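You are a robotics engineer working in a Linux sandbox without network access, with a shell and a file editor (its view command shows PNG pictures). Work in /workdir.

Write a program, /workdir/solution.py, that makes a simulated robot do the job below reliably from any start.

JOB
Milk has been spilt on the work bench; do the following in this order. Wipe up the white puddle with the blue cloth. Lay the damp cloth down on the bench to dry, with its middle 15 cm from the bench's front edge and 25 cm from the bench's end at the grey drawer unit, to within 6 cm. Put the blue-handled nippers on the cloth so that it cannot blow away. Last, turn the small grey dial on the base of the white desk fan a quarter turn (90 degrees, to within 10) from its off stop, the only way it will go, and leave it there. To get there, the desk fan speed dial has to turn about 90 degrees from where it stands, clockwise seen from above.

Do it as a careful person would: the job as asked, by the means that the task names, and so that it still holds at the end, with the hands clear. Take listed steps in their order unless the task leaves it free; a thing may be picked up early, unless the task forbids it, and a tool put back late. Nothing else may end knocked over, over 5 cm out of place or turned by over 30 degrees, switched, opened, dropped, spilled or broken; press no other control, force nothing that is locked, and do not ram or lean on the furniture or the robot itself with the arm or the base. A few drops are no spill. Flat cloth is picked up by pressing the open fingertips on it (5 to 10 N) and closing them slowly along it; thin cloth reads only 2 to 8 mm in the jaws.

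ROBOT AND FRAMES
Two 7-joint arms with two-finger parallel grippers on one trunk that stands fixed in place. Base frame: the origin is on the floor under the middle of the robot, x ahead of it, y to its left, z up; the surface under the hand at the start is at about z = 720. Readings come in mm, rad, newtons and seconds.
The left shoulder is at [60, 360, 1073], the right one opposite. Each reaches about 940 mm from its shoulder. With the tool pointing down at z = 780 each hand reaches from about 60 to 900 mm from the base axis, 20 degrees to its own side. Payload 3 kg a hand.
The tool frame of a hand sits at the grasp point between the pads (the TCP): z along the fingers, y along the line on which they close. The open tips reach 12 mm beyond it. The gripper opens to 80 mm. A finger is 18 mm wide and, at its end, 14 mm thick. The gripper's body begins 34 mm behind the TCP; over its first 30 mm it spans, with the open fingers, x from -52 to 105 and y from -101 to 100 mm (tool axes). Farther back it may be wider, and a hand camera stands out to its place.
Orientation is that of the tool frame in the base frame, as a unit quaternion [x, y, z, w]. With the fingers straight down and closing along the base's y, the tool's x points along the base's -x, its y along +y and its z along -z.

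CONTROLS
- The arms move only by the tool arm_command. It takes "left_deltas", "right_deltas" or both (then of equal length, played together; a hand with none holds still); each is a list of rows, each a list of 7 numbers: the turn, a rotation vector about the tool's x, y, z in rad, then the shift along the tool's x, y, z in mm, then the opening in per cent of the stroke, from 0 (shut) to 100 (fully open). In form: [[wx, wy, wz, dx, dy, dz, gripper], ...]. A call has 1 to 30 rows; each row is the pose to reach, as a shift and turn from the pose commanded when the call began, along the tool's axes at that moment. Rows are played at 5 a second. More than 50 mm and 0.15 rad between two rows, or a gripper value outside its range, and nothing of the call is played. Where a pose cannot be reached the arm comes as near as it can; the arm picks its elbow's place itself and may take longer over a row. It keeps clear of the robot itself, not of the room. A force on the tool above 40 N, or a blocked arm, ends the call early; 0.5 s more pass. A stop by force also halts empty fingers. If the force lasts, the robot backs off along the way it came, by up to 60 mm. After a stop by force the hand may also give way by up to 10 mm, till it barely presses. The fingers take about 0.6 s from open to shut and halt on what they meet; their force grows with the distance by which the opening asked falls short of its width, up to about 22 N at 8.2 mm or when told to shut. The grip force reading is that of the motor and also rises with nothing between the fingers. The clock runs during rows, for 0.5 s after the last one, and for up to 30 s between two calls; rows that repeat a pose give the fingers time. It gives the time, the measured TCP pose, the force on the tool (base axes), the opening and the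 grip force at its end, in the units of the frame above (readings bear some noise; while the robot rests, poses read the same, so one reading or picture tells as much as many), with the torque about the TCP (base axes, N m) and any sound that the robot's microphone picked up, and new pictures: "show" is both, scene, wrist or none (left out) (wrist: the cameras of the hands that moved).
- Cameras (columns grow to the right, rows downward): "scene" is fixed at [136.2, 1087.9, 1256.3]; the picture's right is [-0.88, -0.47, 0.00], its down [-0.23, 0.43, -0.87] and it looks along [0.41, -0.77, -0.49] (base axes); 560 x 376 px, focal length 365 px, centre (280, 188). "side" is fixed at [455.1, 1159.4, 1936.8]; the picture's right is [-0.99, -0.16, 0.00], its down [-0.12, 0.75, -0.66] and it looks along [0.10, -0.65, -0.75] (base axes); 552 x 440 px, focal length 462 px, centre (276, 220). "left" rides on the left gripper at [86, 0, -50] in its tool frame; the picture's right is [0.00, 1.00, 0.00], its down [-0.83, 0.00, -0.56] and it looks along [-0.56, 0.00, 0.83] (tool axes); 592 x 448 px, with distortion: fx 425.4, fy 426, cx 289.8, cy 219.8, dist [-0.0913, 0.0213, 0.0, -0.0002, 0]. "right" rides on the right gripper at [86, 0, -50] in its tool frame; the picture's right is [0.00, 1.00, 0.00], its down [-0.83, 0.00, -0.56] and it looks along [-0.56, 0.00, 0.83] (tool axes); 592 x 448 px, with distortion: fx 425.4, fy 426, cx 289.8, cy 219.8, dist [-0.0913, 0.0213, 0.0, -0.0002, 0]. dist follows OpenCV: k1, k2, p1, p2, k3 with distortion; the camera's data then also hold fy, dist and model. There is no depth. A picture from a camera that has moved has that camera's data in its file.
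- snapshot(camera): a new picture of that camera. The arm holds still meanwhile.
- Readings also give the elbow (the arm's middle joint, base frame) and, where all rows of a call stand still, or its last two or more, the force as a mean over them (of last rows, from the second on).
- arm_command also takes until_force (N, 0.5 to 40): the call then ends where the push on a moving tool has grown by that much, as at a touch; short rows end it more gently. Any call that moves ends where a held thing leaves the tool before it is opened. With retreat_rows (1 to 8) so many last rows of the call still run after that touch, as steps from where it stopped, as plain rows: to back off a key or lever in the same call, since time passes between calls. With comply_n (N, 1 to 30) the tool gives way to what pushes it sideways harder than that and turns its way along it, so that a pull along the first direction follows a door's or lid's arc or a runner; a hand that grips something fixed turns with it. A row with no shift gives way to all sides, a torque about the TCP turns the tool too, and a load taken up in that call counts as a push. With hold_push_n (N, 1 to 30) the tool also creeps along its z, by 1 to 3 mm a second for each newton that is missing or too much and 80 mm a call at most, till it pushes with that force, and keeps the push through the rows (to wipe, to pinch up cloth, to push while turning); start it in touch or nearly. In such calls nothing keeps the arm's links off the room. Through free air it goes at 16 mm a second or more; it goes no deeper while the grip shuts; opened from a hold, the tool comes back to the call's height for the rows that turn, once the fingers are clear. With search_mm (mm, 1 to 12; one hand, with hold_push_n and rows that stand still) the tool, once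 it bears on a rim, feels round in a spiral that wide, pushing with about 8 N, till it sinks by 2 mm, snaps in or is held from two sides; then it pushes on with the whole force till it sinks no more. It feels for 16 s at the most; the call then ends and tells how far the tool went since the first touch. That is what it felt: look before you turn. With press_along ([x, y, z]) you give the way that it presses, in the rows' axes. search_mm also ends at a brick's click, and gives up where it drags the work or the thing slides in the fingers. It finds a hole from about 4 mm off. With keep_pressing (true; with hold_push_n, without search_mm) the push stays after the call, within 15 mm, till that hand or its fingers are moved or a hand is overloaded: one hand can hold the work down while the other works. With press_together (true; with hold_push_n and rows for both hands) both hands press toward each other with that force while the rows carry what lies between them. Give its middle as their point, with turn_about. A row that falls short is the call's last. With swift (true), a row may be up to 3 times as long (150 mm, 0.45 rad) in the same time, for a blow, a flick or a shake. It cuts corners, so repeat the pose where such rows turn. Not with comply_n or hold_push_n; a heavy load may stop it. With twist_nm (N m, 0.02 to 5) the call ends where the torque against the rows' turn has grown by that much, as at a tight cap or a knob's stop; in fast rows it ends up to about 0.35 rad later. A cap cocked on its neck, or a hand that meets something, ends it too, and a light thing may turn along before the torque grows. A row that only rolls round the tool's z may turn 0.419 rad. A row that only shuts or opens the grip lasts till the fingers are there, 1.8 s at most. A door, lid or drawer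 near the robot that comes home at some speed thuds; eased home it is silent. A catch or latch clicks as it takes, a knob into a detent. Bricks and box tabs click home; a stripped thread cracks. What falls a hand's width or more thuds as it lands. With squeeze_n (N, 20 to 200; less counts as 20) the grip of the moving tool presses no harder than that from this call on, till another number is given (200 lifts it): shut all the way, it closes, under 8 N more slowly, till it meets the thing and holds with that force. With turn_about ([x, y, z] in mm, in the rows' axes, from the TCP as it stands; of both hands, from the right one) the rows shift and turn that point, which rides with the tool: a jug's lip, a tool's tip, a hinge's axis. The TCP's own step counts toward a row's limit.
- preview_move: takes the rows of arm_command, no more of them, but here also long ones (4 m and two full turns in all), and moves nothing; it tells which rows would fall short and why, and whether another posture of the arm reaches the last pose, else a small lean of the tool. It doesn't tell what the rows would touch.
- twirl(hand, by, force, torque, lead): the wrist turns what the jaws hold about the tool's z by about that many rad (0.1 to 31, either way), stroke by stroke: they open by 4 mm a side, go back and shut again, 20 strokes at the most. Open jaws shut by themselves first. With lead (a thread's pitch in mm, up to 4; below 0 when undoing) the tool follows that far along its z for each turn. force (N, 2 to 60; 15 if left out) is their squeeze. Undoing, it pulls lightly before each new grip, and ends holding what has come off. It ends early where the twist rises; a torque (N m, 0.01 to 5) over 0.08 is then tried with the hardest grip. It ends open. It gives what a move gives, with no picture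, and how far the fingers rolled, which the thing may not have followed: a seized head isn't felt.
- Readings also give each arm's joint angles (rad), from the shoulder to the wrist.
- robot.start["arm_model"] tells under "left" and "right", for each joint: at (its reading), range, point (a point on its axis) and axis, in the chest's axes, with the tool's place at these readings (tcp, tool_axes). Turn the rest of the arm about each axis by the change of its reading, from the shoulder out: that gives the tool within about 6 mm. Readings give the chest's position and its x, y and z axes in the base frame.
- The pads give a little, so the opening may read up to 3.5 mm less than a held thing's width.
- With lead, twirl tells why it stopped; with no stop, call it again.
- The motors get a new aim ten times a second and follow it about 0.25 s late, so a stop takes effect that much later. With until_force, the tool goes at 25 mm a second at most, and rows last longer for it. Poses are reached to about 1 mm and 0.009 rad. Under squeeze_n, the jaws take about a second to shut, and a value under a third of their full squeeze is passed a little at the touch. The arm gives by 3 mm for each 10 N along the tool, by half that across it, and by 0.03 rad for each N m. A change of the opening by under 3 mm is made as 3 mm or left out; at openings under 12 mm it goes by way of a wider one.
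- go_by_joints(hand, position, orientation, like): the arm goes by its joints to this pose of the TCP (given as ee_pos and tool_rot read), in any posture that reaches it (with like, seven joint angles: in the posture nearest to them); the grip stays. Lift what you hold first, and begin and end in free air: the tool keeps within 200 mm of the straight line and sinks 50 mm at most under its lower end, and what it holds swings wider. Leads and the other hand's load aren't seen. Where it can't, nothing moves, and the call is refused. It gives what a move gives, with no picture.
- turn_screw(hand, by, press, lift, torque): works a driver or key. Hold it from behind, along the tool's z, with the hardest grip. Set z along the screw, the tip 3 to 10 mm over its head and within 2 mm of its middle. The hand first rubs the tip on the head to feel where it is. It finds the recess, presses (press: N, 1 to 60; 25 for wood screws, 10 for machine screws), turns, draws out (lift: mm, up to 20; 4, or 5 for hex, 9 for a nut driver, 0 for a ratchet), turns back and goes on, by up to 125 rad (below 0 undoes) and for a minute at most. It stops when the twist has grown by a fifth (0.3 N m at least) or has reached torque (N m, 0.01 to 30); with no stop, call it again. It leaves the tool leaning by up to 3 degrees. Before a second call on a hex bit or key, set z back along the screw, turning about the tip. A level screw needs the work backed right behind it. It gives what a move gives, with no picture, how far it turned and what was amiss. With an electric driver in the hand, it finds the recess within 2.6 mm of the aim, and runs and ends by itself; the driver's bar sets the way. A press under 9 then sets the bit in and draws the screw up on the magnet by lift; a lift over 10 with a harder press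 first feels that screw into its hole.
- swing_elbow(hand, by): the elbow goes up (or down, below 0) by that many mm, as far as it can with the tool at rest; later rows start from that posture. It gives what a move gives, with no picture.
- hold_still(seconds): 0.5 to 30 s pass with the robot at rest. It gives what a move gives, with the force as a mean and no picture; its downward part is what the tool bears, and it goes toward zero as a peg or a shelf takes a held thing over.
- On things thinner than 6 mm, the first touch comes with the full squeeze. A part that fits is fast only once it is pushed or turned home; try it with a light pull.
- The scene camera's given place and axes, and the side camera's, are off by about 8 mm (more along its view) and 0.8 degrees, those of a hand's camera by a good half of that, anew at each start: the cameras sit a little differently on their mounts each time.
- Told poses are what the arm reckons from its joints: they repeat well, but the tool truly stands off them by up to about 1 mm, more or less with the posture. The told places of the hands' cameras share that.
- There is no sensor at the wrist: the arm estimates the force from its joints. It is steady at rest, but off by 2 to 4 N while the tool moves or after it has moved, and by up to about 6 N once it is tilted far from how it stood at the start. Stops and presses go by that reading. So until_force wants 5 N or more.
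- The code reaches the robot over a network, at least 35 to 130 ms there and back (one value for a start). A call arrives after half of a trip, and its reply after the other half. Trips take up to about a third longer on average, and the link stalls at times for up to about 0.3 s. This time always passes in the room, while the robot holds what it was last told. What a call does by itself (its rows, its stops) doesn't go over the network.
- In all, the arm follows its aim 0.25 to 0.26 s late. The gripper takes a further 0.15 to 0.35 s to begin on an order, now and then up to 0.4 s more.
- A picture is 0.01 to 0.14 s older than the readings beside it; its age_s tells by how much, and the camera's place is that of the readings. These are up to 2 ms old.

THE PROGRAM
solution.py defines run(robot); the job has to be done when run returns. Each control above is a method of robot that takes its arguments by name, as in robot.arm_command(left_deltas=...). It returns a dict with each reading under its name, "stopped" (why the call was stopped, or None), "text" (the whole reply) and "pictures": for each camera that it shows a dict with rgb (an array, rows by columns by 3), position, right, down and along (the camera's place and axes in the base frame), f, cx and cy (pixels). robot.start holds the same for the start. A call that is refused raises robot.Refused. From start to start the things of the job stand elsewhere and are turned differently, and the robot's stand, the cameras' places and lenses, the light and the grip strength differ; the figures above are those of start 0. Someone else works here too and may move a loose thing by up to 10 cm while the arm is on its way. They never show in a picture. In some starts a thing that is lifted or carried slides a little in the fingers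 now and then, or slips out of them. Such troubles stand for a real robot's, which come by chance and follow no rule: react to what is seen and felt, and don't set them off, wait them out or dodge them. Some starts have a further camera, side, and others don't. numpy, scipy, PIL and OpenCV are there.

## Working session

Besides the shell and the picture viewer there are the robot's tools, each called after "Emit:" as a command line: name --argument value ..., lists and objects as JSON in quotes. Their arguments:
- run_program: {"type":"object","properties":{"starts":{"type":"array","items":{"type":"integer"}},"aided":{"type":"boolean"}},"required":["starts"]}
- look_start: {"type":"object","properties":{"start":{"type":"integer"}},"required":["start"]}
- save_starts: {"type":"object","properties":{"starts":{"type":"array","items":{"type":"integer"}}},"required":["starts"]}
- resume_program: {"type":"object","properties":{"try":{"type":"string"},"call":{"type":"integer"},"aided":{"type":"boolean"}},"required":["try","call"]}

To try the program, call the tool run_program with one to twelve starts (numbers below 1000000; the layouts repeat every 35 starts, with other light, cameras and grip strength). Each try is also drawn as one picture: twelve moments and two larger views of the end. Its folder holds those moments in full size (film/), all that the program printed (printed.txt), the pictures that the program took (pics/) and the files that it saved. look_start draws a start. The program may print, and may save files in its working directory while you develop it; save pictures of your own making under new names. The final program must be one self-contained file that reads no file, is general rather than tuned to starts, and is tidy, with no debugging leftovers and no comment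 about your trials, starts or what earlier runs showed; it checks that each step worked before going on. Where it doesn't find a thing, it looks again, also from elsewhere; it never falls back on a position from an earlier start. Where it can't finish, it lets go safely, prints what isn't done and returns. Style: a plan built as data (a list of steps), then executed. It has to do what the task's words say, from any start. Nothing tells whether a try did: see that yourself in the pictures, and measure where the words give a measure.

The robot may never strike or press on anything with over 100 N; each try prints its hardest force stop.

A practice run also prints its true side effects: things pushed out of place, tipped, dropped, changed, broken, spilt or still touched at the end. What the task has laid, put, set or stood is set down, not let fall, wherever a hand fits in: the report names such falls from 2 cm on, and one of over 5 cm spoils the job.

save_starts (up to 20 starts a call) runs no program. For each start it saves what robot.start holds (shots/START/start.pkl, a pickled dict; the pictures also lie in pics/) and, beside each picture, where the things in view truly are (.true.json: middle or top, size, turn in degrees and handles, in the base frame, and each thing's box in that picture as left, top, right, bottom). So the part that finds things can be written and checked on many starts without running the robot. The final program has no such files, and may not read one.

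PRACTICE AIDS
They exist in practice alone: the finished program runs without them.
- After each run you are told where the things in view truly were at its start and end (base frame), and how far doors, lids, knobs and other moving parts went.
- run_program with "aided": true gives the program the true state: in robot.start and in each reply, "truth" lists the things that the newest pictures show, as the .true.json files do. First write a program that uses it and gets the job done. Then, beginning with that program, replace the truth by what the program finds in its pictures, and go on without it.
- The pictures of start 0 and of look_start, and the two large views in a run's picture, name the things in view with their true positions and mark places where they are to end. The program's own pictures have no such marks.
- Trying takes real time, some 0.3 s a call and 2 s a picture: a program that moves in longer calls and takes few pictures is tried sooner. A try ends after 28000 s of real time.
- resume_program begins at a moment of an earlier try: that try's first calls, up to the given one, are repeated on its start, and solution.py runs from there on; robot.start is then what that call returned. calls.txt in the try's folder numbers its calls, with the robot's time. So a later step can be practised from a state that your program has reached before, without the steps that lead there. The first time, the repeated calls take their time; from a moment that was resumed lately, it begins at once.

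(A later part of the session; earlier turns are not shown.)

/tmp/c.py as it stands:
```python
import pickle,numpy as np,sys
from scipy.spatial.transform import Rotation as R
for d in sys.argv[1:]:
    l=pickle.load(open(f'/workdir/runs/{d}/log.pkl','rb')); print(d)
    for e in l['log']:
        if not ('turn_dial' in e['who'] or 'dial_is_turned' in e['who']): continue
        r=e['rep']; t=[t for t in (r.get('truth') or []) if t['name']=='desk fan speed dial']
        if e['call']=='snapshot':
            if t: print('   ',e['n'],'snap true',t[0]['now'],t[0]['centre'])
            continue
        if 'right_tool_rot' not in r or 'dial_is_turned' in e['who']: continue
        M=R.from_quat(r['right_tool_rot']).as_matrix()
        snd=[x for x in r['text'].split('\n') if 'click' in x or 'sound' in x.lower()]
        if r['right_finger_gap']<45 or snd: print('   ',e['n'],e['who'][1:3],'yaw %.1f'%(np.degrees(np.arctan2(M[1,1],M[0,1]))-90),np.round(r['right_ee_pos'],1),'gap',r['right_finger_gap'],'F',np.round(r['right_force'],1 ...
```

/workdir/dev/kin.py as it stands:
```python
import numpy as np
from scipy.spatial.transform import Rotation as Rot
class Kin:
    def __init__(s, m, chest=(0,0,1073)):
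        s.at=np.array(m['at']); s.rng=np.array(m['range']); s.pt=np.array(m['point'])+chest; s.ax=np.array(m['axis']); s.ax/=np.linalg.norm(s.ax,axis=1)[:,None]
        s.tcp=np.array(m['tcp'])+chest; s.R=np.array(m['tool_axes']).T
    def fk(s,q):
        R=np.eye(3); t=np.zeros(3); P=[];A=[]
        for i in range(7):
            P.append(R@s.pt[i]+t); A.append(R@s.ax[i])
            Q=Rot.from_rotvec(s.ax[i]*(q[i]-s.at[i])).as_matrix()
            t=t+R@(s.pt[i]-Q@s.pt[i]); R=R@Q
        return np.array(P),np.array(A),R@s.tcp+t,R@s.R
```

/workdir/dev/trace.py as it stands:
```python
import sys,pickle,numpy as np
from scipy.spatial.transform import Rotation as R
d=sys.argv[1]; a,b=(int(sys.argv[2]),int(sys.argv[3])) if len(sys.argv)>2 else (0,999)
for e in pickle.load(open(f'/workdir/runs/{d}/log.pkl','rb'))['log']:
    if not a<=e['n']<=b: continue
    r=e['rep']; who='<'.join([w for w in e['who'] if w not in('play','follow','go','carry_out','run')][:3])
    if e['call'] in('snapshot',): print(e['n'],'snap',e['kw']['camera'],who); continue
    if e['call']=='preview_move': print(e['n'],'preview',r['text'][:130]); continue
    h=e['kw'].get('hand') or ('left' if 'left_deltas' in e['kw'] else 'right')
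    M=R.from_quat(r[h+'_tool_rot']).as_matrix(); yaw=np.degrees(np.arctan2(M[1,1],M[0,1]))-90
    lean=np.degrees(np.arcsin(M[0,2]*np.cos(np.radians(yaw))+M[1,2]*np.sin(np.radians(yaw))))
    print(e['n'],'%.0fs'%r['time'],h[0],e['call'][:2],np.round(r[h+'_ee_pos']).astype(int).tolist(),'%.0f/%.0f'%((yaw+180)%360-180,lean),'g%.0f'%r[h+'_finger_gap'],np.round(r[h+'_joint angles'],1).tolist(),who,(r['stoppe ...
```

```bash
cd /workdir; python3 dev/trace.py 025_start220 135 175; python3 /tmp/c.py 025_start220 025_start214; python3 dev/wrist.py 025_start220 v
```

```text
135 218s r ho [664, -155, 918] 2/11 g80 [0.6, 0.4, -0.3, 2.0, 0.1, 0.6, 0.2] view<view_from<dial_is_turned 
136 snap right view<view_from<dial_is_turned
137 222s r ar [587, -176, 933] 8/10 g56 [0.7, 0.2, -0.3, 2.3, 0.0, 0.5, 0.2] turn_dial 
138 224s r go [587, -177, 933] 8/42 g56 [0.4, 0.3, 0.2, 2.5, 0.8, -0.4, -0.5] take_posture<turn_dial<<module> 
139 227s r ar [731, -157, 787] 8/41 g56 [0.4, 0.9, 0.1, 1.9, 0.7, -0.4, -0.5] turn_dial 
140 230s r ar [781, -152, 778] 8/47 g56 [0.3, 1.0, 0.1, 1.7, 0.6, -0.4, -0.4] turn_dial 
141 232s r ar [782, -151, 772] 23/46 g56 [0.0, 1.0, 0.3, 1.7, 0.2, -0.4, -0.5] turn_dial 
142 235s r ar [782, -151, 772] 23/46 g31 [0.0, 1.0, 0.3, 1.7, 0.2, -0.4, -0.5] set_opening<turn_dial<<module> 
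143 238s r ar [781, -150, 773] -7/46 g31 [0.8, 1.2, -0.5, 1.6, 1.1, -0.2, -0.2] turn_dial 
144 240s r ar [781, -150, 773] -7/46 g56 [0.8, 1.2, -0.5, 1.6, 1.1, -0.2, -0.2] set_opening<turn_dial<<module> 
145 242s r ar [782, -152, 773] 23/46 g56 [0.0, 1.0, 0.3, 1.7, 0.2, -0.4, -0.5] turn_dial 
146 245s r ar [782, -152, 773] 23/46 g31 [0.0, 1.0, 0.3, 1.7, 0.2, -0.4, -0.5] set_opening<turn_dial<<module> 
147 248s r ar [782, -151, 774] -7/46 g31 [0.9, 1.2, -0.5, 1.5, 1.2, -0.2, -0.3] turn_dial 
148 250s r ar [782, -151, 774] -7/46 g56 [0.9, 1.2, -0.5, 1.5, 1.2, -0.1, -0.3] set_opening<turn_dial<<module> 
149 253s r ar [782, -151, 772] 23/46 g56 [0.0, 1.1, 0.4, 1.7, 0.3, -0.4, -0.6] turn_dial 
150 255s r ar [782, -151, 772] 22/46 g31 [0.0, 1.1, 0.4, 1.7, 0.3, -0.4, -0.6] set_opening<turn_dial<<module> 
151 258s r ar [782, -150, 773] -7/46 g31 [0.9, 1.2, -0.5, 1.5, 1.2, -0.2, -0.4] turn_dial 
152 260s r ar [782, -150, 773] -7/46 g56 [0.8, 1.2, -0.5, 1.5, 1.2, -0.2, -0.4] set_opening<turn_dial<<module> 
153 261s r ar [781, -152, 777] 8/46 g56 [0.3, 1.0, 0.1, 1.6, 0.7, -0.4, -0.6] withdraw<turn_dial 
154 263s r ar [731, -158, 787] 7/41 g56 [0.3, 0.9, 0.2, 1.9, 0.7, -0.4, -0.6] withdraw<turn_dial 
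155 264s r ar [677, -166, 833] 8/38 g56 [0.3, 0.7, 0.2, 2.1, 0.8, -0.4, -0.6] withdraw<turn_dial 
156 267s r ar [587, -176, 934] 8/42 g56 [0.3, 0.3, 0.3, 2.5, 0.9, -0.4, -0.6] withdraw<turn_dial 
157 269s r ar [678, -203, 902] 26/14 g80 [0.9, 0.5, -0.6, 2.0, 0.7, 0.5, -0.7] view_from<dial_is_turned 
158 270s r ho [678, -202, 902] 26/14 g80 [0.9, 0.5, -0.6, 2.0, 0.7, 0.5, -0.7] view<view_from<dial_is_turned 
159 snap right view<view_from<dial_is_turned
160 272s r ar [664, -152, 917] 1/11 g80 [1.1, 0.6, -0.8, 2.0, 0.5, 0.6, -0.0] view_from<dial_is_turned 
161 273s r ho [664, -152, 917] 1/11 g80 [1.1, 0.6, -0.8, 2.0, 0.5, 0.6, -0.0] view<view_from<dial_is_turned 
162 snap right view<view_from<dial_is_turned
163 276s r ar [303, -98, 1056] 47/-9 g80 [1.5, -0.6, -0.6, 2.6, -0.3, 1.3, 0.3] view_from<look_at<look_at 
164 277s r ho [303, -98, 1056] 47/-9 g80 [1.5, -0.6, -0.6, 2.5, -0.3, 1.3, 0.3] view<view_from<look_at 
165 snap right view<view_from<look_at
166 279s r go [303, -98, 1056] 47/-9 g80 [0.8, -0.5, 0.0, 2.6, 0.0, 1.2, -0.0] take_posture<untwist<look_at 
167 280s r ar [303, -100, 1056] 47/-10 g80 [0.8, -0.5, 0.0, 2.6, 0.0, 1.2, -0.0] view_from<look_at<seek 
168 281s r ho [303, -100, 1056] 47/-10 g80 [0.8, -0.5, 0.0, 2.6, 0.0, 1.2, -0.0] view<view_from<look_at 
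169 snap right view<view_from<look_at
170 282s l go [357, 531, 1071] 0/0 g80 [0.2, -0.8, -0.6, 2.7, -0.5, 1.2, -0.1] take_posture<untwist<rest 
171 285s r ar [358, -530, 1070] -0/-0 g80 [0.1, -0.8, -0.6, 2.7, -0.4, 1.2, -0.2] rest<<module> 
172 287s r go [358, -530, 1069] 0/-0 g80 [-0.5, -0.6, 0.0, 2.7, 0.0, 1.1, -0.5] take_posture<untwist<rest 
025_start220
    142 ['set_opening', 'turn_dial'] yaw 22.7 [ 781.9 -151.1  772.4] gap 31.4 F [0.8 1.1 0.9] T [0.08 0.09 0.21] []
    143 ['follow', 'go'] yaw -7.2 [ 781.4 -150.2  772.9] gap 31.4 F [-1.9  3.7  0.7] T [-0.2  -0.08  0.23] []
    146 ['set_opening', 'turn_dial'] yaw 22.6 [ 781.6 -152.   773.4] gap 31.0 F [0.6 1.8 0.5] T [0.05 0.16 0.21] []
    147 ['follow', 'go'] yaw -7.5 [ 781.7 -150.6  773.8] gap 30.7 F [-2.8  0.7  3.9] T [-0.05 -0.13  0.14] ['heard: click']
    150 ['set_opening', 'turn_dial'] yaw 22.5 [ 781.8 -151.4  772.1] gap 31.4 F [-0.6 -5.   0.5] T [0.05 0.19 0.25] []
    151 ['follow', 'go'] yaw -7.0 [ 781.8 -150.1  772.6] gap 31.4 F [-1.2 -1.5 -1.1] T [-0.38 -0.2   0.21] []
025_start214
    156 ['set_opening', 'turn_dial'] yaw 22.0 [ 834.  -249.9  772.6] gap 31.2 F [-1.9  1.5  1. ] T [ 0.04  0.16 -0.28] []
    157 ['follow', 'go'] yaw -7.9 [ 834.3 -249.6  773.6] gap 31.0 F [-2.5 -1.7 -0.6] T [ 0.13  0.16 -0.1 ] []
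    160 ['set_opening', 'turn_dial'] yaw 22.3 [ 834.5 -249.8  773.9] gap 30.7 F [0.4 0.4 0.7] T [ 0.08  0.24 -0.07] []
    161 ['follow', 'go'] yaw -8.0 [ 834.7 -249.6  774.8] gap 30.7 F [-1.3 -4.8  3.7] T [ 0.36 -0.21 -0.18] ['heard: click']
    164 ['set_opening', 'turn_dial'] yaw 22.2 [ 833.4 -249.8  771.3] gap 31.4 F [-1.3  1.2  0.2] T [ 0.18 -0.29 -0.29] []
    165 ['follow', 'go'] yaw -8.0 [ 833.3 -249.5  772.1] gap 31.4 F [-1.4  0.2 -5.9] T [-0.29  0.27 -0.09] []
137 yaw 8 w [ 519. -359. 1121.] ax [-0.32  0.95 -0.04] j6 0.50 {} 
139 yaw 8 w [ 583. -294.  892.] ax [0.21 0.93 0.29] j6 -0.38 {} 
140 yaw 8 w [ 623. -292.  863.] ax [0.17 0.94 0.31] j6 -0.41 {'post': 35} 
141 yaw 23 w [ 629. -339.  861.] ax [-0.02  0.94  0.35] j6 -0.38 {'post': 28} 
143 yaw -7 w [ 628. -253.  857.] ax [0.29 0.94 0.18] j6 -0.17 {'tub': 40} 
145 yaw 23 w [ 628. -338.  862.] ax [-0.01  0.93  0.36] j6 -0.38 {'post': 29} 
147 yaw -7 w [ 630. -246.  858.] ax [0.34 0.91 0.23] j6 -0.15 {'tub': 43} 
149 yaw 23 w [ 628. -330.  863.] ax [0.06 0.91 0.41] j6 -0.39 {'post': 27} 
151 yaw -7 w [ 631. -243.  857.] ax [0.36 0.89 0.26] j6 -0.16 {'tub': 44} 
153 yaw 8 w [ 627. -276.  869.] ax [0.29 0.87 0.41] j6 -0.41 {} 
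154 yaw 7 w [ 585. -285.  895.] ax [0.31 0.87 0.38] j6 -0.41 {} 
155 yaw 8 w [ 538. -291.  952.] ax [0.34 0.87 0.36] j6 -0.38 {} 
156 yaw 8 w [ 439. -306. 1039.] ax [0.28 0.89 0.35] j6 -0.43 {} 
025_start220 least gap 27 post call 149 least j6 -0.43
```

```bash
cd /workdir; sed -n 128,146p runs/024_start220/calls.txt | tr '\n' ';'; echo; sed -n 150,200p runs/024_start214/calls.txt | tr '\n' ';'; echo; cat runs/024_start240/calls.txt | awk '{printf "%s:%.1f:%s ", $1,$2-p,substr($4,1,2); p=$2}'; echo; echo;  cat runs/025_start240/calls.txt | awk '{printf "%s:%.1f:%s ", $1,$2-p,substr($4,1,2); p=$2}'
cat > solution.py <<'E'
def run(robot):
    print(robot.start['text'][:1500])
    for c in ('right','scene'):
        robot.snapshot(camera=c)
E
```

```text
128 218.9 s arm_command;129 220.0 s hold_still;130 220.1 s snapshot;131 223.1 s arm_command;132 224.2 s hold_still;133 224.3 s snapshot;134 225.7 s arm_command;135 226.8 s hold_still;136 227.0 s snapshot;137 230.2 s arm_command;138 232.3 s go_by_joints;139 235.5 s arm_command;140 238.2 s arm_command;141 239.8 s arm_command;142 242.6 s arm_command;143 245.4 s arm_command;144 247.9 s arm_command;145 248.9 s arm_command;146 250.8 s arm_command;
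150 244.8 s snapshot;151 248.9 s arm_command;152 251.5 s go_by_joints;153 255.3 s arm_command;154 258.2 s arm_command;155 259.8 s arm_command;156 262.9 s arm_command;157 265.9 s arm_command;158 267.9 s arm_command;159 270.2 s arm_command;160 272.9 s arm_command;161 275.7 s arm_command;162 277.4 s arm_command;163 279.8 s arm_command;164 282.8 s arm_command;165 285.7 s arm_command;166 288.1 s arm_command;167 289.1 s arm_command;168 290.4 s arm_command;169 292.0 s arm_command;170 293.8 s arm_command;171 296.3 s arm_command;172 298.4 s arm_command;173 299.5 s hold_still;174 299.6 s snapshot;175 301.1 s arm_command;176 302.2 s hold_still;177 302.3 s snapshot;178 305.6 s arm_command;179 306.7 s hold_still;180 306.9 s snapshot;181 307.7 s arm_command;182 308.9 s hold_still;183 309.0 s snapshot;184 312.2 s arm_command;185 314.4 s go_by_joints;
1:4.0:ar 2:1.8:ar 3:1.1:ho 4:0.2:sn 5:2.7:ar 6:1.1:ho 7:0.2:sn 8:3.7:ar 9:1.1:ho 10:0.1:sn 11:2.1:ar 12:1.1:ho 13:0.2:sn 14:1.1:ar 15:1.1:ho 16:0.1:sn 17:6.4:ar 18:1.1:ho 19:0.1:sn 20:1.9:ar 21:1.1:ho 22:0.2:sn 23:2.6:ar 24:1.2:ho 25:0.1:sn 26:0.5:pr 27:3.2:ar 28:1.1:ho 29:0.2:sn 30:1.9:ar 31:2.3:ar 32:3.0:ar 33:1.2:ar 34:3.3:ar 35:2.4:ar 36:1.2:ar 37:1.5:ar 38:0.9:ar 39:2.8:ar 40:1.2:ar 41:1.7:ar 42:1.4:ar 43:1.2:ho 44:0.1:sn 45:2.2:ar 46:1.1:ho 47:0.2:sn 48:3.0:ar 49:3.0:ar 50:1.1:ho 51:0.2:sn 52:0.1:pr 53:3.6:ar 54:1.1:ho 55:0.2:sn 56:1.6:ar 57:2.1:ar 58:3.6:ar 59:1.2:ar 60:1.9:ar 61:1.4:ar 62:1.1:ho 63:0.1:sn 64:2.5:ar 65:0.2:pr 66:6.7:ar 67:1.6:ar 68:1.1:ho 69:0.1:sn 70:1.7:ar 71:2.2:ar 72:4.8:ar 73:4.8:ar 74:1.3:ar 75:1.8:ar 76:2.3:ar 77:1.1:ho 78:0.1:sn 79:1.8:go 80:3.3:ar 81:0.1:pr 82:6.8:ar 83:1.1:ar 84:1.1:ho 85:0.2:sn 86:1.5:ar 87:2.1:ar 88:5.6:ar 89:1.2:ar 90:1.9:ar 91:2.5:ar 92:1.2:ho 93:0.1:sn 94:1.5:ar 95:1.1:ho 96:0.1:sn 97:1.3:go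 98:3.6:ar 99:2.8:ar 100:1.1:ho 101:0.1:sn 102:3.0:ar 103:1.1:ho 104:0.1:sn 105:0.2:pr 106:4.0:ar 107:1.1:ho 108:0.1:sn 109:1.7:ar 110:2.2:ar 111:4.4:ar 112:4.5:ar 113:1.2:ar 114:1.8:ar 115:2.9:ar 116:1.1:ho 117:0.1:sn 118:2.1:go 119:0.9:ar 120:1.1:ho 121:0.1:sn 122:0.9:ar 123:1.2:ho 124:0.1:sn 125:1.3:ar 126:1.1:ho 127:0.1:sn 128:0.7:pr 129:3.0:ar 130:1.1:ho 131:0.2:sn 132:1.8:ar 133:2.4:ar 134:3.0:ar 135:1.3:ar 136:3.6:ar 137:3.1:ar 138:0.9:ar 139:3.2:ar 140:1.2:ar 141:1.8:ar 142:1.7:ar 143:1.1:ho 144:0.1:sn 145:0.9:ar 146:1.1:ho 147:0.2:sn 148:3.1:ar 149:1.1:ho 150:0.1:sn 151:1.5:ar 152:1.1:ho 153:0.2:sn 154:3.1:ar 155:3.1:go 156:3.2:ar 157:2.6:ar 158:1.5:ar 159:2.6:ar 160:2.8:ar 161:2.0:ar 162:2.3:ar 163:2.4:ar 164:2.8:ar 165:2.1:ar 166:2.2:ar 167:2.6:ar 168:2.8:ar 169:2.3:ar 170:1.9:ar 171:2.2:ar 172:1.8:ar 173:2.7:ar 174:1.8:ar 175:1.1:ho 176:0.1:sn 177:1.5:ar 178:1.1:ho 179:0.1:sn 180:3.1:ar 181:1.2:ho 182:0.2:sn 183:0.9:ar 184:1.1:ho 185:0.1:sn 186:3.5:ar 

1:4.0:ar 2:1.8:ar 3:1.1:ho 4:0.1:sn 5:2.7:ar 6:1.2:ho 7:0.2:sn 8:3.7:ar 9:1.1:ho 10:0.1:sn 11:2.9:ar 12:1.1:ho 13:0.1:sn 14:1.1:ar 15:1.2:ho 16:0.1:sn 17:6.9:ar 18:1.1:ho 19:0.1:sn 20:1.9:ar 21:1.1:ho 22:0.2:sn 23:2.7:ar 24:1.1:ho 25:0.2:sn 26:0.4:pr 27:3.2:ar 28:1.1:ho 29:0.2:sn 30:1.8:ar 31:2.5:ar 32:3.1:ar 33:1.3:ar 34:3.3:ar 35:2.3:ar 36:1.4:ar 37:1.2:ar 38:0.9:ar 39:2.6:ar 40:1.4:ar 41:1.6:ar 42:1.2:ar 43:1.1:ho 44:0.1:sn 45:2.3:ar 46:1.1:ho 47:0.1:sn 48:3.1:ar 49:3.0:ar 50:1.1:ho 51:0.1:sn 52:0.2:pr 53:2.9:ar 54:1.1:ho 55:0.2:sn 56:2.2:ar 57:2.1:ar 58:3.6:ar 59:1.3:ar 60:1.8:ar 61:1.6:ar 62:1.1:ho 63:0.1:sn 64:2.5:ar 65:0.1:pr 66:6.7:ar 67:1.7:ar 68:1.2:ho 69:0.1:sn 70:1.4:ar 71:2.3:ar 72:4.8:ar 73:4.9:ar 74:1.2:ar 75:1.8:ar 76:2.3:ar 77:1.1:ho 78:0.1:sn 79:1.9:go 80:3.1:ar 81:0.1:pr 82:6.6:ar 83:1.1:ar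 84:1.1:ho 85:0.1:sn 86:1.7:ar 87:2.2:ar 88:5.6:ar 89:1.2:ar 90:1.8:ar 91:2.5:ar 92:1.1:ho 93:0.1:sn 94:1.6:ar 95:1.1:ho 96:0.1:sn 97:1.3:go 98:3.5:ar 99:2.2:ar 100:1.1:ho 101:0.3:sn 102:2.9:ar 103:1.2:ho 104:0.1:sn 105:0.2:pr 106:3.4:ar 107:1.1:ho 108:0.1:sn 109:1.5:ar 110:2.2:ar 111:4.5:ar 112:4.4:ar 113:1.2:ar 114:1.9:ar 115:2.8:ar 116:1.1:ho 117:0.1:sn 118:2.0:go 119:0.9:ar 120:1.1:ho 121:0.1:sn 122:0.9:ar 123:1.2:ho 124:0.1:sn 125:2.1:ar 126:1.1:ho 127:0.1:sn 128:0.7:pr 129:3.1:ar 130:1.1:ho 131:0.1:sn 132:1.8:ar 133:2.4:ar 134:3.1:ar 135:1.2:ar 136:3.6:ar 137:3.1:ar 138:0.8:ar 139:2.8:ar 140:1.2:ar 141:1.9:ar 142:1.6:ar 143:1.1:ho 144:0.2:sn 145:0.9:ar 146:1.1:ho 147:0.2:sn 148:3.3:ar 149:1.1:ho 150:0.1:sn 151:1.5:ar 152:1.1:ho 153:0.1:sn 154:3.6:ar 155:2.8:go 156:3.2:ar 157:2.7:ar 158:1.6:ar 159:2.4:ar 160:2.8:ar 161:2.1:ar 162:2.2:ar 163:3.2:ar 164:2.6:ar 165:2.5:ar 166:2.2:ar 167:2.9:ar 168:2.8:ar 169:2.5:ar 170:1.2:ar 171:1.5:ar 172:1.6:ar 173:2.4:ar 174:1.6:ar 175:1.1:ho 176:0.2:sn 177:1.6:ar 178:1.2:ho 179:0.1:sn 180:3.1:ar 181:1.1:ho 182:0.2:sn 183:0.8:ar 184:1.2:ho 185:0.1:sn 186:2.6:ar 
```

Emit:
resume_program --try "024_start220" --call 145

```text
start 220: the program ran to its end; ended at 249 s after 2 calls; force stops 1, the hardest at 40 N; side effects: fan is still touched; picture: runs/026_start220/film.png
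truly, at the start (base frame, mm): microfibre cloth middle [503.0, 398.0, 723.0], its own corners [[403.0, 501.0, 725.0], [398.0, 304.0, 723.0], [596.0, 298.0, 723.0], [602.0, 495.0, 724.0]], 100% lying open; bare front of the bench top [325.0, 280.0, 720.0], turned -90.0 degrees; blue end nippers middle [638.0, -149.0, 725.0], turned 93.0 degrees; desk fan speed dial middle [785.0, -150.0, 767.0], turned to 0.0 degrees (shut 0.0, open 120.0); desk fan vanes middle [813.0, -150.0, 985.0], turned to 0.0 degrees (shut 0.0, open 180.0); desk fan middle [855.0, -150.0, 919.0], turned -90.0 degrees; handle of the blue end nippers middle [657.0, -146.0, 725.0], turned to 15.0 degrees (shut 0.0, open 15.0); single runner middle [600.0, 220.0, 742.0], turned -90.0 degrees; single runner middle [600.0, 175.0, 742.0], turned -70.0 degrees; single notch middle [555.0, 220.0, 726.0], turned -90.0 degrees; green tub middle [670.0, 10.0, 753.0], turned -90.0 degrees; single notch middle [555.0, 175.0, 726.0], turned -75.0 degrees; single runner middle [600.0, 130.0, 742.0], turned -50.0 degrees; white tub middle [700.0, 140.0, 753.0], turned -90.0 degrees; single notch middle [555.0, 130.0, 726.0], turned -60.0 degrees; parts scale tare button middle [784.0, 315.0, 739.0], slid to -0.0 (shut 0.0, open 2.0)
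truly, at the end (base frame, mm): microfibre cloth middle [347.0, -47.0, 723.0], its own corners [[247.0, 56.0, 725.0], [244.0, -141.0, 723.0], [440.0, -146.0, 723.0], [446.0, 51.0, 724.0]], 100% lying open; bare front of the bench top [325.0, 280.0, 720.0], turned -90.0 degrees; blue end nippers middle [338.0, -51.0, 730.0], turned 95.0 degrees; desk fan speed dial middle [785.0, -150.0, 767.0], turned to 30.7 degrees (shut 0.0, open 120.0); desk fan middle [855.0, -150.0, 919.0], turned -90.0 degrees; green tub middle [670.0, 10.0, 753.0], turned -90.0 degrees; desk fan vanes middle [813.0, -150.0, 985.0], turned to -0.0 degrees (shut 0.0, open 180.0); desk fan plug middle [1012.0, 20.0, 795.0], turned -90.0 degrees; white tub middle [700.0, 140.0, 753.0], turned -90.0 degrees; single runner middle [600.0, 130.0, 742.0], turned -50.0 degrees; parts scoop middle [880.0, 180.0, 741.0], turned -2.0 degrees; single notch middle [555.0, 130.0, 726.0], turned -60.0 degrees; single runner middle [600.0, 175.0, 742.0], turned -70.0 degrees; single notch middle [555.0, 175.0, 726.0], turned -75.0 degrees; single runner middle [600.0, 220.0, 742.0], turned -90.0 degrees; desk fan cord middle [992.0, 218.0, 724.0]
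truly, parts that move: desk fan speed dial turns from 0 (shut) to 120 (open) degrees: 0 at the start, 0 to 30.7 on the way, 30.7 at the end; desk fan vanes turns from 0 (shut) to 180 (open) degrees: 0 at the start, 0 to 0 on the way, -0 at the end; handle of the blue end nippers turns from 0 (shut) to 15 (open) degrees: 15 at the start, 15 to 15 on the way, 15 at the end; parts scale tare button slides from 0 (shut) to 2 (open) mm: -0 at the start, -0 to -0 on the way, -0 at the end
time: 248.9
left_ee_pos: [359.5, 529.6, 1071.0]
left_tool_rot: [0.002, 1.0, -0.001, -0.003]
left_force: [1.7, 0.2, -3.0]
left_torque: [-0.13, 0.07, -0.04]
left_finger_gap: 80.0
left_grasp_force: 0.1
left_joint angles: [0.178, -0.789, -0.618, 2.651, -0.454, 1.22, -0.12]
left_elbow: [-104.9, 438.1, 1344.1]
right_ee_pos: [780.2, -150.5, 770.9]
right_tool_rot: [0.039, 0.92, -0.018, 0.389]
right_force: [-1.9, 0.2, 2.1]
right_torque: [-0.01, 0.03, 0.21]
right_finger_gap: 56.3
right_grasp_force: 0.1
right_joint angles: [0.735, 1.14, -0.328, 1.471, 1.332, -0.237, -0.625]
right_elbow: [315.1, -165.2, 1133.8]
right joints allow a turn about the tool's z of: [4.189, -6.283]
chest position: [-0.0, 0.2, 1073.0]
chest axes: [[1.0, 0.0, 0.0], [0.0, 1.0, -0.0002], [0.0, 0.0002, 1.0]]
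stops so far: 1, the hardest at 40 N
stopped in row 3 (right hand): the force on the tool passed its limit at 40 N (the readings are from after the stop); the commanded pose is now the measured one
```

Emit:
resume_program --try "024_start220" --call 144

```text
start 220: the program ran to its end; ended at 248 s after 2 calls; force stops 0; side effects: none; picture: runs/027_start220/film.png
truly, at the start (base frame, mm): microfibre cloth middle [503.0, 398.0, 723.0], its own corners [[403.0, 501.0, 725.0], [398.0, 304.0, 723.0], [596.0, 298.0, 723.0], [602.0, 495.0, 724.0]], 100% lying open; bare front of the bench top [325.0, 280.0, 720.0], turned -90.0 degrees; blue end nippers middle [638.0, -149.0, 725.0], turned 93.0 degrees; desk fan speed dial middle [785.0, -150.0, 767.0], turned to 0.0 degrees (shut 0.0, open 120.0); desk fan vanes middle [813.0, -150.0, 985.0], turned to 0.0 degrees (shut 0.0, open 180.0); desk fan middle [855.0, -150.0, 919.0], turned -90.0 degrees; handle of the blue end nippers middle [657.0, -146.0, 725.0], turned to 15.0 degrees (shut 0.0, open 15.0); single runner middle [600.0, 220.0, 742.0], turned -90.0 degrees; single runner middle [600.0, 175.0, 742.0], turned -70.0 degrees; single notch middle [555.0, 220.0, 726.0], turned -90.0 degrees; green tub middle [670.0, 10.0, 753.0], turned -90.0 degrees; single notch middle [555.0, 175.0, 726.0], turned -75.0 degrees; single runner middle [600.0, 130.0, 742.0], turned -50.0 degrees; white tub middle [700.0, 140.0, 753.0], turned -90.0 degrees; single notch middle [555.0, 130.0, 726.0], turned -60.0 degrees; parts scale tare button middle [784.0, 315.0, 739.0], slid to -0.0 (shut 0.0, open 2.0)
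truly, at the end (base frame, mm): microfibre cloth middle [347.0, -47.0, 723.0], its own corners [[247.0, 56.0, 725.0], [244.0, -141.0, 723.0], [440.0, -146.0, 723.0], [446.0, 51.0, 724.0]], 100% lying open; bare front of the bench top [325.0, 280.0, 720.0], turned -90.0 degrees; blue end nippers middle [338.0, -51.0, 730.0], turned 95.0 degrees; desk fan speed dial middle [785.0, -150.0, 767.0], turned to 30.7 degrees (shut 0.0, open 120.0); desk fan middle [855.0, -150.0, 919.0], turned -90.0 degrees; green tub middle [670.0, 10.0, 753.0], turned -90.0 degrees; desk fan vanes middle [813.0, -150.0, 985.0], turned to -0.0 degrees (shut 0.0, open 180.0); desk fan plug middle [1012.0, 20.0, 795.0], turned -90.0 degrees; white tub middle [700.0, 140.0, 753.0], turned -90.0 degrees; single runner middle [600.0, 130.0, 742.0], turned -50.0 degrees; parts scoop middle [880.0, 180.0, 741.0], turned -2.0 degrees; single notch middle [555.0, 130.0, 726.0], turned -60.0 degrees; single runner middle [600.0, 175.0, 742.0], turned -70.0 degrees; single notch middle [555.0, 175.0, 726.0], turned -75.0 degrees; single runner middle [600.0, 220.0, 742.0], turned -90.0 degrees; desk fan cord middle [992.0, 218.0, 724.0]
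truly, parts that move: desk fan speed dial turns from 0 (shut) to 120 (open) degrees: 0 at the start, 0 to 30.7 on the way, 30.7 at the end; desk fan vanes turns from 0 (shut) to 180 (open) degrees: 0 at the start, 0 to 0 on the way, -0 at the end; handle of the blue end nippers turns from 0 (shut) to 15 (open) degrees: 15 at the start, 15 to 15 on the way, 15 at the end; parts scale tare button slides from 0 (shut) to 2 (open) mm: -0 at the start, -0 to -0 on the way, -0 at the end
time: 247.9
left_ee_pos: [359.7, 529.3, 1071.2]
left_tool_rot: [0.002, 1.0, -0.001, -0.003]
left_force: [-0.1, 3.4, -1.4]
left_mean force: [-0.24, 3.34, -1.19]
left_torque: [-0.3, 0.07, 0.01]
left_finger_gap: 80.0
left_grasp_force: 0.1
left_joint angles: [0.178, -0.787, -0.618, 2.651, -0.454, 1.22, -0.12]
left_elbow: [-104.9, 438.2, 1344.1]
right_ee_pos: [781.3, -149.5, 773.2]
right_tool_rot: [0.065, 0.918, -0.025, 0.391]
right_force: [0.0, -0.6, -0.2]
right_mean force: [-0.36, -0.1, -0.72]
right_torque: [0.1, -0.06, 0.35]
right_finger_gap: 56.3
right_grasp_force: 0.0
right_joint angles: [0.915, 1.215, -0.569, 1.501, 1.339, -0.112, -0.386]
right_elbow: [291.0, -132.9, 1118.0]
right joints allow a turn about the tool's z of: [2.443, -5.76]
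chest position: [-0.0, 0.0, 1073.0]
chest axes: [[1.0, 0.0, 0.0], [0.0, 1.0, 0.0], [0.0, 0.0, 1.0]]
```

```bash
cd /workdir; ls runs/026_start220 runs/026_start220/pics | tail -20; grep -n "class Fan" -A48 src/c_find.py; cat src/d_room.py
```

```text
runs/026_start220:
calls.txt
film
film.png
pics
printed.txt
solution.py

runs/026_start220/pics:
177_right.json
177_right.png
178_scene.json
178_scene.png
175:class Fan:
176-    """The fan's place: its dial's axis, and the direction from there to the stem."""
177-
178-    SEAT, KNOB, RIDGE = TOP + 36, TOP + 50, TOP + 61   # heights: under the knob, its top, its ridge's top
179-
180-    def __init__(self, dial, heading):
181-        self.dial, self.heading = np.array(dial, float), float(heading)
182-
183-    def cage(self):
184-        """Points on the cage, which juts out over the dial."""
185-        depth, angle = lattice(np.sin(np.radians(np.arange(-90, 91, 6))), np.arange(0, 360, 5)).T
186-        side, up = 134 * np.cbrt(1 - np.abs(depth) ** 3) * unit(angle)
187-        front = lattice([-1], np.arange(-72, 73, 12), np.arange(-72, 73, 12))
188-        depth, side, up = np.concatenate([np.column_stack([depth, side, up]), front]).T
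189-        spots = self.dial + turned(np.column_stack([35 + 50 * depth, side]), self.heading)
190-        return np.column_stack([spots, TOP + 265 + up])
191-
192-
193-def ring_mean(field, cell, inner, outer):
194-    radius = np.hypot(*np.mgrid[-outer:outer + 0.1:cell, -outer:outer + 0.1:cell])
195-    kernel = ((radius >= inner) & (radius <= outer)).astype(np.float32)
196-    return cv2.filter2D(field.astype(np.float32), -1, kernel / kernel.sum())
197-
198-
199-def find_fan(views, middle):
200-    """A small dark grey knob in a wide white surround, at the same place from all sides."""
201-    votes = 0
202-    for view in views:
203-        flat = Map(view, middle, 400, 2.0, Fan.KNOB - 4)
204-        logs = np.log(flat.light + 6)
205-        contrast = ring_mean(logs, 2, 24, 32) - ring_mean(logs, 2, 0, 12)
206-        plain = ring_mean(logs, 2, 24, 32) ** 2 + 0.04 > ring_mean(logs ** 2, 2, 24, 32)
207-        votes = votes + np.clip(contrast, 0, 0.8) * plain * (ring_mean(flat.grey, 2, 0, 40) > 0.9)
208-    if votes.max() < 0.55:
209-        return None
210-    dial = fit_dial(views, flat.xy[np.unravel_index(votes.argmax(), votes.shape)], range(0, 360, 30)).axis
211-    headings = np.arange(-180, 180)
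212-    middles = dial + 70 * unit(headings).T
213-    rims = [at_height(middles[:, None] + radius * unit(np.arange(0, 360, 4)).T, TOP + 8) for radius in (101, 110)]
214-    fit = 0
215-    for view in views:
216-        inside, outside = (Colours(view.sample(rim)) for rim in rims)
217-        fit = fit + (inside.grey & outside.wood).sum(1)
218-    return Fan(dial, headings[ndimage.gaussian_filter1d(fit.astype(float), 3, mode="wrap").argmax()])
219-
220-
221-def fit_dial(views, guess, marks):
222-    """The knob's axis and where its white mark points, from a drawing of it that is tried in the given directions."""
223-    circle = unit(np.arange(0, 360, 15)).T


# ---------------------------------------------------------------- free space

def find_clutter(first, second, bench):
    """Points on what stands on the bench, from two views that were taken side by side."""
    origin = first.frame()[0]
    baseline = (second.frame()[0] - origin)[:2]
    middle = first.land(np.array([[0, 0, 1.0]]))[0]
    maps = [Map(view, middle, 380, 1.0, TOP, bearing(baseline) - 90) for view in (first, second)]
    images = [np.clip(np.dstack([128 + 60 * flat.layers[..., :2], 80 * np.log(flat.light + 12) - 200]), 0, 255)
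              for flat in maps]
    matcher = cv2.StereoSGBM_create(-4, 32, 5, P1=600, P2=2400, disp12MaxDiff=1, preFilterCap=31, uniquenessRatio=10,
                                    speckleWindowSize=90, speckleRange=1, mode=cv2.STEREO_SGBM_MODE_HH)
    shift = matcher.compute(*(image.astype(np.uint8) for image in images)) / 16.0
    flat = maps[0]
    matched = (shift > -4) & flat.seen & maps[1].seen
    cloth = grown(opened(flat.blue, 45), 15)
    solid = opened(flat.seen & ~flat.wood & ~cloth, 5)
    bare = matched & ~grown(solid, 25) & ~cloth
    plane = at_height(flat.xy - middle, 1)
    shift -= plane @ np.linalg.lstsq(plane[bare], np.clip(shift[bare], -2, 2), rcond=None)[0]
    share = np.where(matched, shift, 0) / (norm(baseline) + np.abs(shift))
    heights = np.maximum(share * (origin[2] - TOP), 8)
    standing = solid | (grown(solid, 9) & (heights > 16))
    points = np.dstack([flat.xy + (origin[:2] - flat.xy) * share[..., None], TOP + heights])[standing]
    points = points[(bench.measure(points[:, :2]) > 10).all(1)]
    points = points[np.argsort(-points[:, 2])]
    return points[np.unique(points[:, :2] // 4, axis=0, return_index=True)[1]]


def hand_shape(opening):
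    """Boxes in the tool frame that hold the hand and all above it."""
    boxes = [[(-9, 9), (-opening / 2 - 14, opening / 2 + 14), TIP],
             [(-11, 11), (-opening / 2 - 28, opening / 2 + 28), -8],
             [(-24, 24), (-101, 101), -34],
             [(-54, 0), (-20, 20), -46],
             [(0, 111), (-18, 18), -49],
             [(-50, 50), (-95, 50), -110]]
    return np.array([[[x[0], y[0], -500], [x[1], y[1], z]] for x, y, z in boxes])


class Linkage:
    """An arm's joints, for working out beforehand where a move will take its wrist."""

    def __init__(self, start, name):
        model, chest = start["arm_model"][name], np.array(start["chest axes"])
        self.angles, self.limits = np.array(model["at"]), np.array(model["range"])
        self.points = np.array([*model["point"], model["tcp"]]) @ chest + start["chest position"]
        self.axes = np.array([*model["axis"], *model["tool_axes"]]) @ chest

    def placed(self, joints):
        """The seven joints' points and axes, each followed by the tool's."""
        points, axes = self.points.copy(), self.axes.copy()
        turns = Rotation.from_rotvec(axes[:7] * (joints - self.angles)[:, None]).as_matrix()
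        for k in reversed(range(7)):
            points[k + 1:] = points[k] + (points[k + 1:] - points[k]) @ turns[k].T
            axes[k + 1:] = axes[k + 1:] @ turns[k].T
        return points, axes

    def moved(self, joints, pose, moving=7, rounds=3):
        """The joints after the least motion that brings the tool to a pose; only the first so many take part."""
        for _ in range(rounds):
            points, axes = self.placed(joints)
            turn = Rotation.from_matrix(tool_axes(*pose[3:]) @ axes[7:]).as_rotvec()
            error = np.r_[(pose[:3] - points[7]) / 1000, turn]
            rates = np.vstack([np.cross(axes[:7], points[7] - points[:7]).T / 1000, axes[:7].T])
            rates[:, moving:] = 0
            joints = joints + rates.T @ np.linalg.solve(rates @ rates.T + 1e-5 * np.eye(6), error)
        return joints

    def rehearse(self, joints, path, obstacles):
        """The least room on a path, between the wrist and obstacles or a joint and its stop, and the last joints."""
        room = np.inf
        for pose in path:
            joints = self.moved(joints, pose)
            points, axes = self.placed(joints)
            along = np.abs((obstacles - points[5]) @ axes[5] - 40) - 88
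            across = np.linalg.norm(np.cross(obstacles - points[5], axes[5]), axis=1) - 48
            slack = min((joints - self.limits[:, 0]).min(), (self.limits[:, 1] - joints).min())
            room = min(room, np.hypot(np.maximum(along, 0), np.maximum(across, 0)).min(), 300 * slack)
        return room, joints


class Room:
    """What the hands have to keep clear of: the clutter, the fan and the furniture beyond the bench's end."""

    AMPLE = 25.0

    def __init__(self, clutter, bench, fan):
        beyond = lattice(np.arange(100, 700, 12), [-100], TOP + np.arange(0, 190, 12))
        beyond[:, :2] = bench.corner + turned(beyond[:, :2], bench.heading)
        self.clutter = clutter
        self.fixed = np.concatenate([fan.cage(), beyond])

    def leave_out(self, nippers):
        away = spatial.cKDTree(nippers.body()).query(self.clutter[:, :2])[0]
        self.clutter = self.clutter[(away > 9) | (self.clutter[:, 2] > TOP + 22)]

    def taller_than(self, height):
        points = np.concatenate([self.clutter, self.fixed])
        return points[points[:, 2] > TOP + height]

    def clearance(self, poses, shape):
        points = np.concatenate([self.clutter, self.fixed])
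        least = self.AMPLE
        for pose in poses:
            near = points[np.linalg.norm(points[:, :2] - pose[:2], axis=1) < 180]
            local = ((near - pose[:3]) @ tool_axes(*pose[3:]))[:, None]
            outside = np.maximum(shape[:, 0] - local, local - shape[:, 1])
            gaps = np.linalg.norm(np.maximum(outside, 0), axis=2) + np.minimum(outside.max(2), 0)
            least = gaps.min(initial=least)
        return least
```

View /workdir/runs/026_start220/film.png

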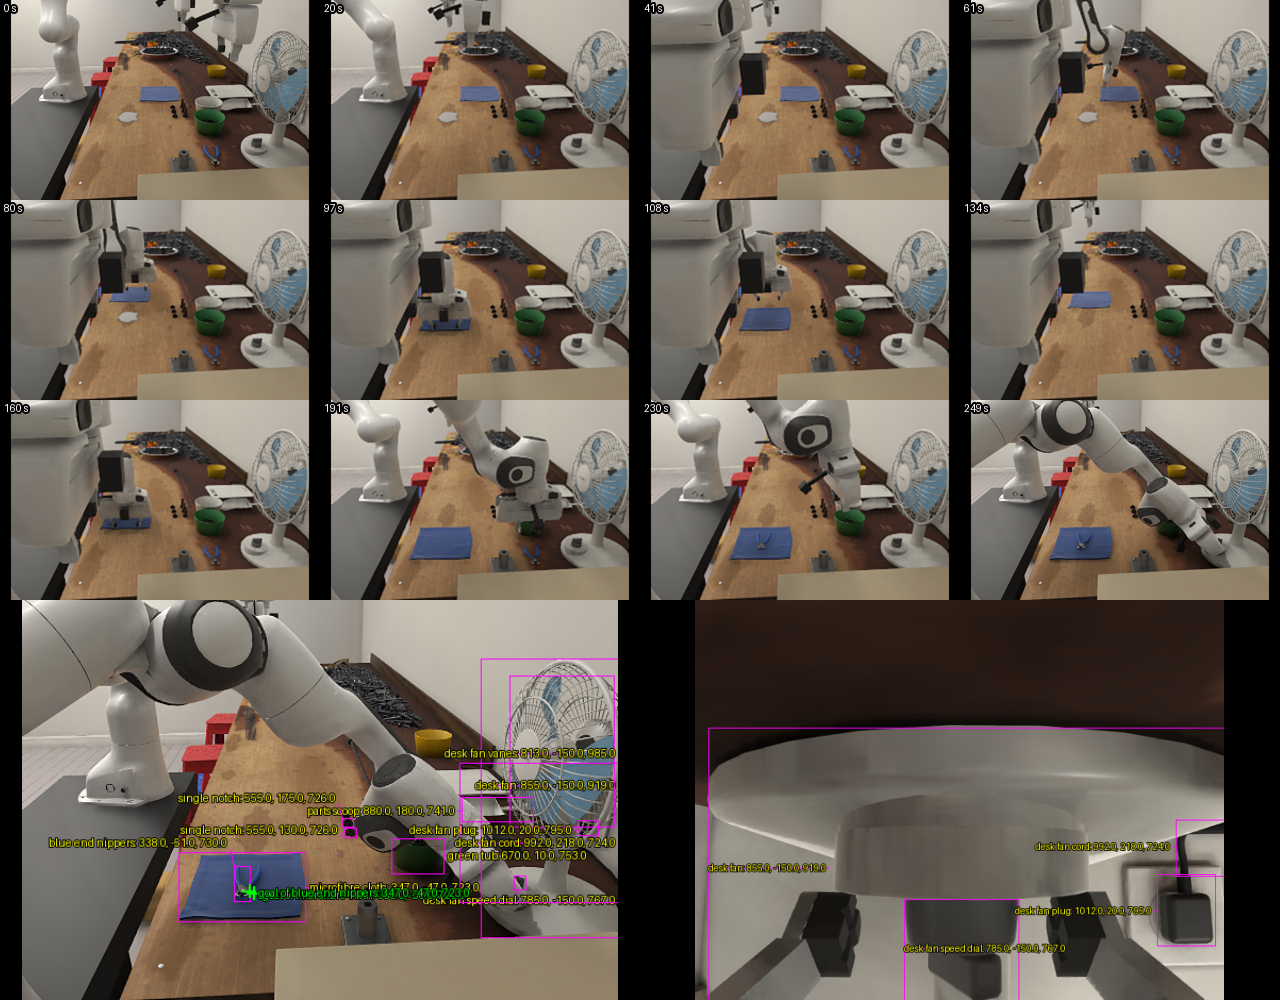

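```bash
cd /workdir; cat > solution.py <<'E'
def run(robot):
    print([l for l in robot.start['text'].split('\n') if l.startswith(('right_ee','right_joint','right_finger','right_force','stop','time'))])
E
cat dev/geo.py | head -60
```

```text
import numpy as np, cv2, pickle
def proj(p,P):
    d=np.asarray(P,float)-p['position']; z=d@p['along']; x=d@p['right']/z; y=d@p['down']/z
    if 'dist' in p:
        k1,k2,p1,p2,k3=p['dist']; r=x*x+y*y; s=1+k1*r+k2*r*r+k3*r**3
        x,y=x*s+2*p1*x*y+p2*(r+2*x*x), y*s+p1*(r+2*y*y)+2*p2*x*y
    return np.stack([p['f']*x+p['cx'],p.get('fy',p['f'])*y+p['cy']],-1)
def plane(p,o,eu,ev,ur,vr,res,grid=20):
    u=np.arange(ur[0],ur[1],res); v=np.arange(vr[1],vr[0],-res)
    U,V=np.meshgrid(u,v); P=np.array(o,float)+U[...,None]*np.array(eu)+V[...,None]*np.array(ev)
    m=(proj(p,P)-0.5).astype(np.float32); im=cv2.remap(p['rgb'][:,:,::-1].copy(),m[...,0],m[...,1],cv2.INTER_CUBIC)
    ov=im.copy()
    if grid:
        for a in range(int(np.ceil(ur[0]/grid))*grid,int(ur[1]),grid):
            x=int((a-ur[0])/res); cv2.line(ov,(x,0),(x,im.shape[0]),(0,255,0),1)
        for a in range(int(np.ceil(vr[0]/grid))*grid,int(vr[1]),grid):
            y=int((vr[1]-a)/res); cv2.line(ov,(0,y),(im.shape[1],y),(0,255,0),1)
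        im=cv2.addWeighted(im,0.75,ov,0.25,0)
        for a in range(int(np.ceil(ur[0]/grid))*grid,int(ur[1]),grid):
            cv2.putText(im,str(a),(int((a-ur[0])/res)-10,im.shape[0]-5),0,0.35,(0,255,255),1)
        for a in range(int(np.ceil(vr[0]/grid))*grid,int(vr[1]),grid):
            cv2.putText(im,str(a),(2,int((vr[1]-a)/res)+4),0,0.35,(0,255,255),1)
    return im
L=lambda f:pickle.load(open(f,'rb'))
```

Emit:
resume_program --try "024_start240" --call 169

```text
start 240: the program ran to its end; ended at 289 s after 0 calls; force stops 2, the hardest at 40 N; side effects: none; picture: runs/028_start240/film.png
truly, at the start (base frame, mm): microfibre cloth middle [552.0, 198.0, 723.0], its own corners [[453.0, 302.0, 725.0], [448.0, 105.0, 723.0], [646.0, 98.0, 723.0], [652.0, 295.0, 724.0]], 100% lying open; bare front of the bench top [375.0, 80.0, 720.0], turned -90.0 degrees; blue end nippers middle [519.0, -127.0, 726.0], turned -175.0 degrees; desk fan speed dial middle [835.0, -350.0, 767.0], turned to 0.0 degrees (shut 0.0, open 120.0); desk fan vanes middle [863.0, -350.0, 985.0], turned to 0.0 degrees (shut 0.0, open 180.0); single runner middle [650.0, 20.0, 742.0], turned -90.0 degrees; single notch middle [605.0, 20.0, 726.0], turned -90.0 degrees; green tub middle [720.0, -190.0, 753.0], turned -90.0 degrees; spare end of the long tie wire middle [565.0, 21.0, 720.0], turned to 0.0 degrees (shut -130.0, open 130.0); single runner middle [650.0, -25.0, 742.0], turned -70.0 degrees; spare end of the long tie wire middle [565.0, 4.0, 720.0], turned to 0.0 degrees (shut -130.0, open 130.0); shaft with a handle middle [688.0, 300.0, 728.0], turned -177.0 degrees; single notch middle [605.0, -25.0, 726.0], turned -75.0 degrees; spare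 end of the long tie wire middle [567.0, -146.0, 720.0], turned to -0.0 degrees (shut -130.0, open 130.0); spare end of the long tie wire middle [566.0, -14.0, 720.0], turned 91.0 degrees; desk fan middle [905.0, -350.0, 919.0], turned -90.0 degrees
truly, at the end (base frame, mm): microfibre cloth middle [398.0, -248.0, 723.0], its own corners [[295.0, -148.0, 725.0], [298.0, -345.0, 723.0], [494.0, -345.0, 723.0], [493.0, -147.0, 724.0]], 100% lying open; bare front of the bench top [375.0, 80.0, 720.0], turned -90.0 degrees; blue end nippers middle [398.0, -256.0, 730.0], turned -175.0 degrees; desk fan speed dial middle [834.0, -350.0, 767.0], turned to 92.1 degrees (shut 0.0, open 120.0); desk fan middle [904.0, -350.0, 919.0], turned -90.0 degrees; green tub middle [720.0, -190.0, 753.0], turned -90.0 degrees; desk fan vanes middle [863.0, -350.0, 985.0], turned to 30085.2 degrees (shut 0.0, open 180.0); desk fan plug middle [1062.0, -180.0, 795.0], turned -90.0 degrees; white tub middle [750.0, -60.0, 753.0], turned -90.0 degrees; single runner middle [650.0, -70.0, 742.0], turned -50.0 degrees; parts scoop middle [930.0, -20.0, 741.0], turned -2.0 degrees; single notch middle [605.0, -70.0, 726.0], turned -60.0 degrees; single runner middle [650.0, -25.0, 742.0], turned -70.0 degrees; single notch middle [605.0, -25.0, 726.0], turned -75.0 degrees; single runner middle [650.0, 20.0, 742.0], turned -90.0 degrees; desk fan cord middle [1042.0, 18.0, 724.0]
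truly, parts that move: desk fan speed dial turns from 0 (shut) to 120 (open) degrees: 0 at the start, 0 to 92.1 on the way, 92.1 at the end; desk fan vanes turns from 0 (shut) to 180 (open) degrees: 0 at the start, 0 to 30085.2 on the way, 30085.2 at the end; spare end of the long tie wire turns from -130 (shut) to 130 (open) degrees: 0 at the start, 0 to 0 on the way, 0 at the end; spare end of the long tie wire turns from -130 (shut) to 130 (open) degrees: 0 at the start, 0 to 0 on the way, 0 at the end; spare end of the long tie wire turns from -130 (shut) to 130 (open) degrees: -0 at the start, -0 to -0 on the way, -0 at the end; spare end of the long tie wire turns from -130 (shut) to 130 (open) degrees: 0 at the start, 0 to 0 on the way, 0 at the end; handle of the blue end nippers turns from 0 (shut) to 15 (open) degrees: 15 at the start, 15 to 15 on the way, 15 at the end
['time: 289.0', 'right_ee_pos: [831.7, -349.9, 773.7]', 'right_force: [0.7, -2.1, 2.6]', 'right_finger_gap: 56.1', 'right_joint angles: [0.077, 1.086, 0.106, 1.494, 0.845, -0.346, -0.695]', 'stops so far: 2, the hardest at 40 N']
```

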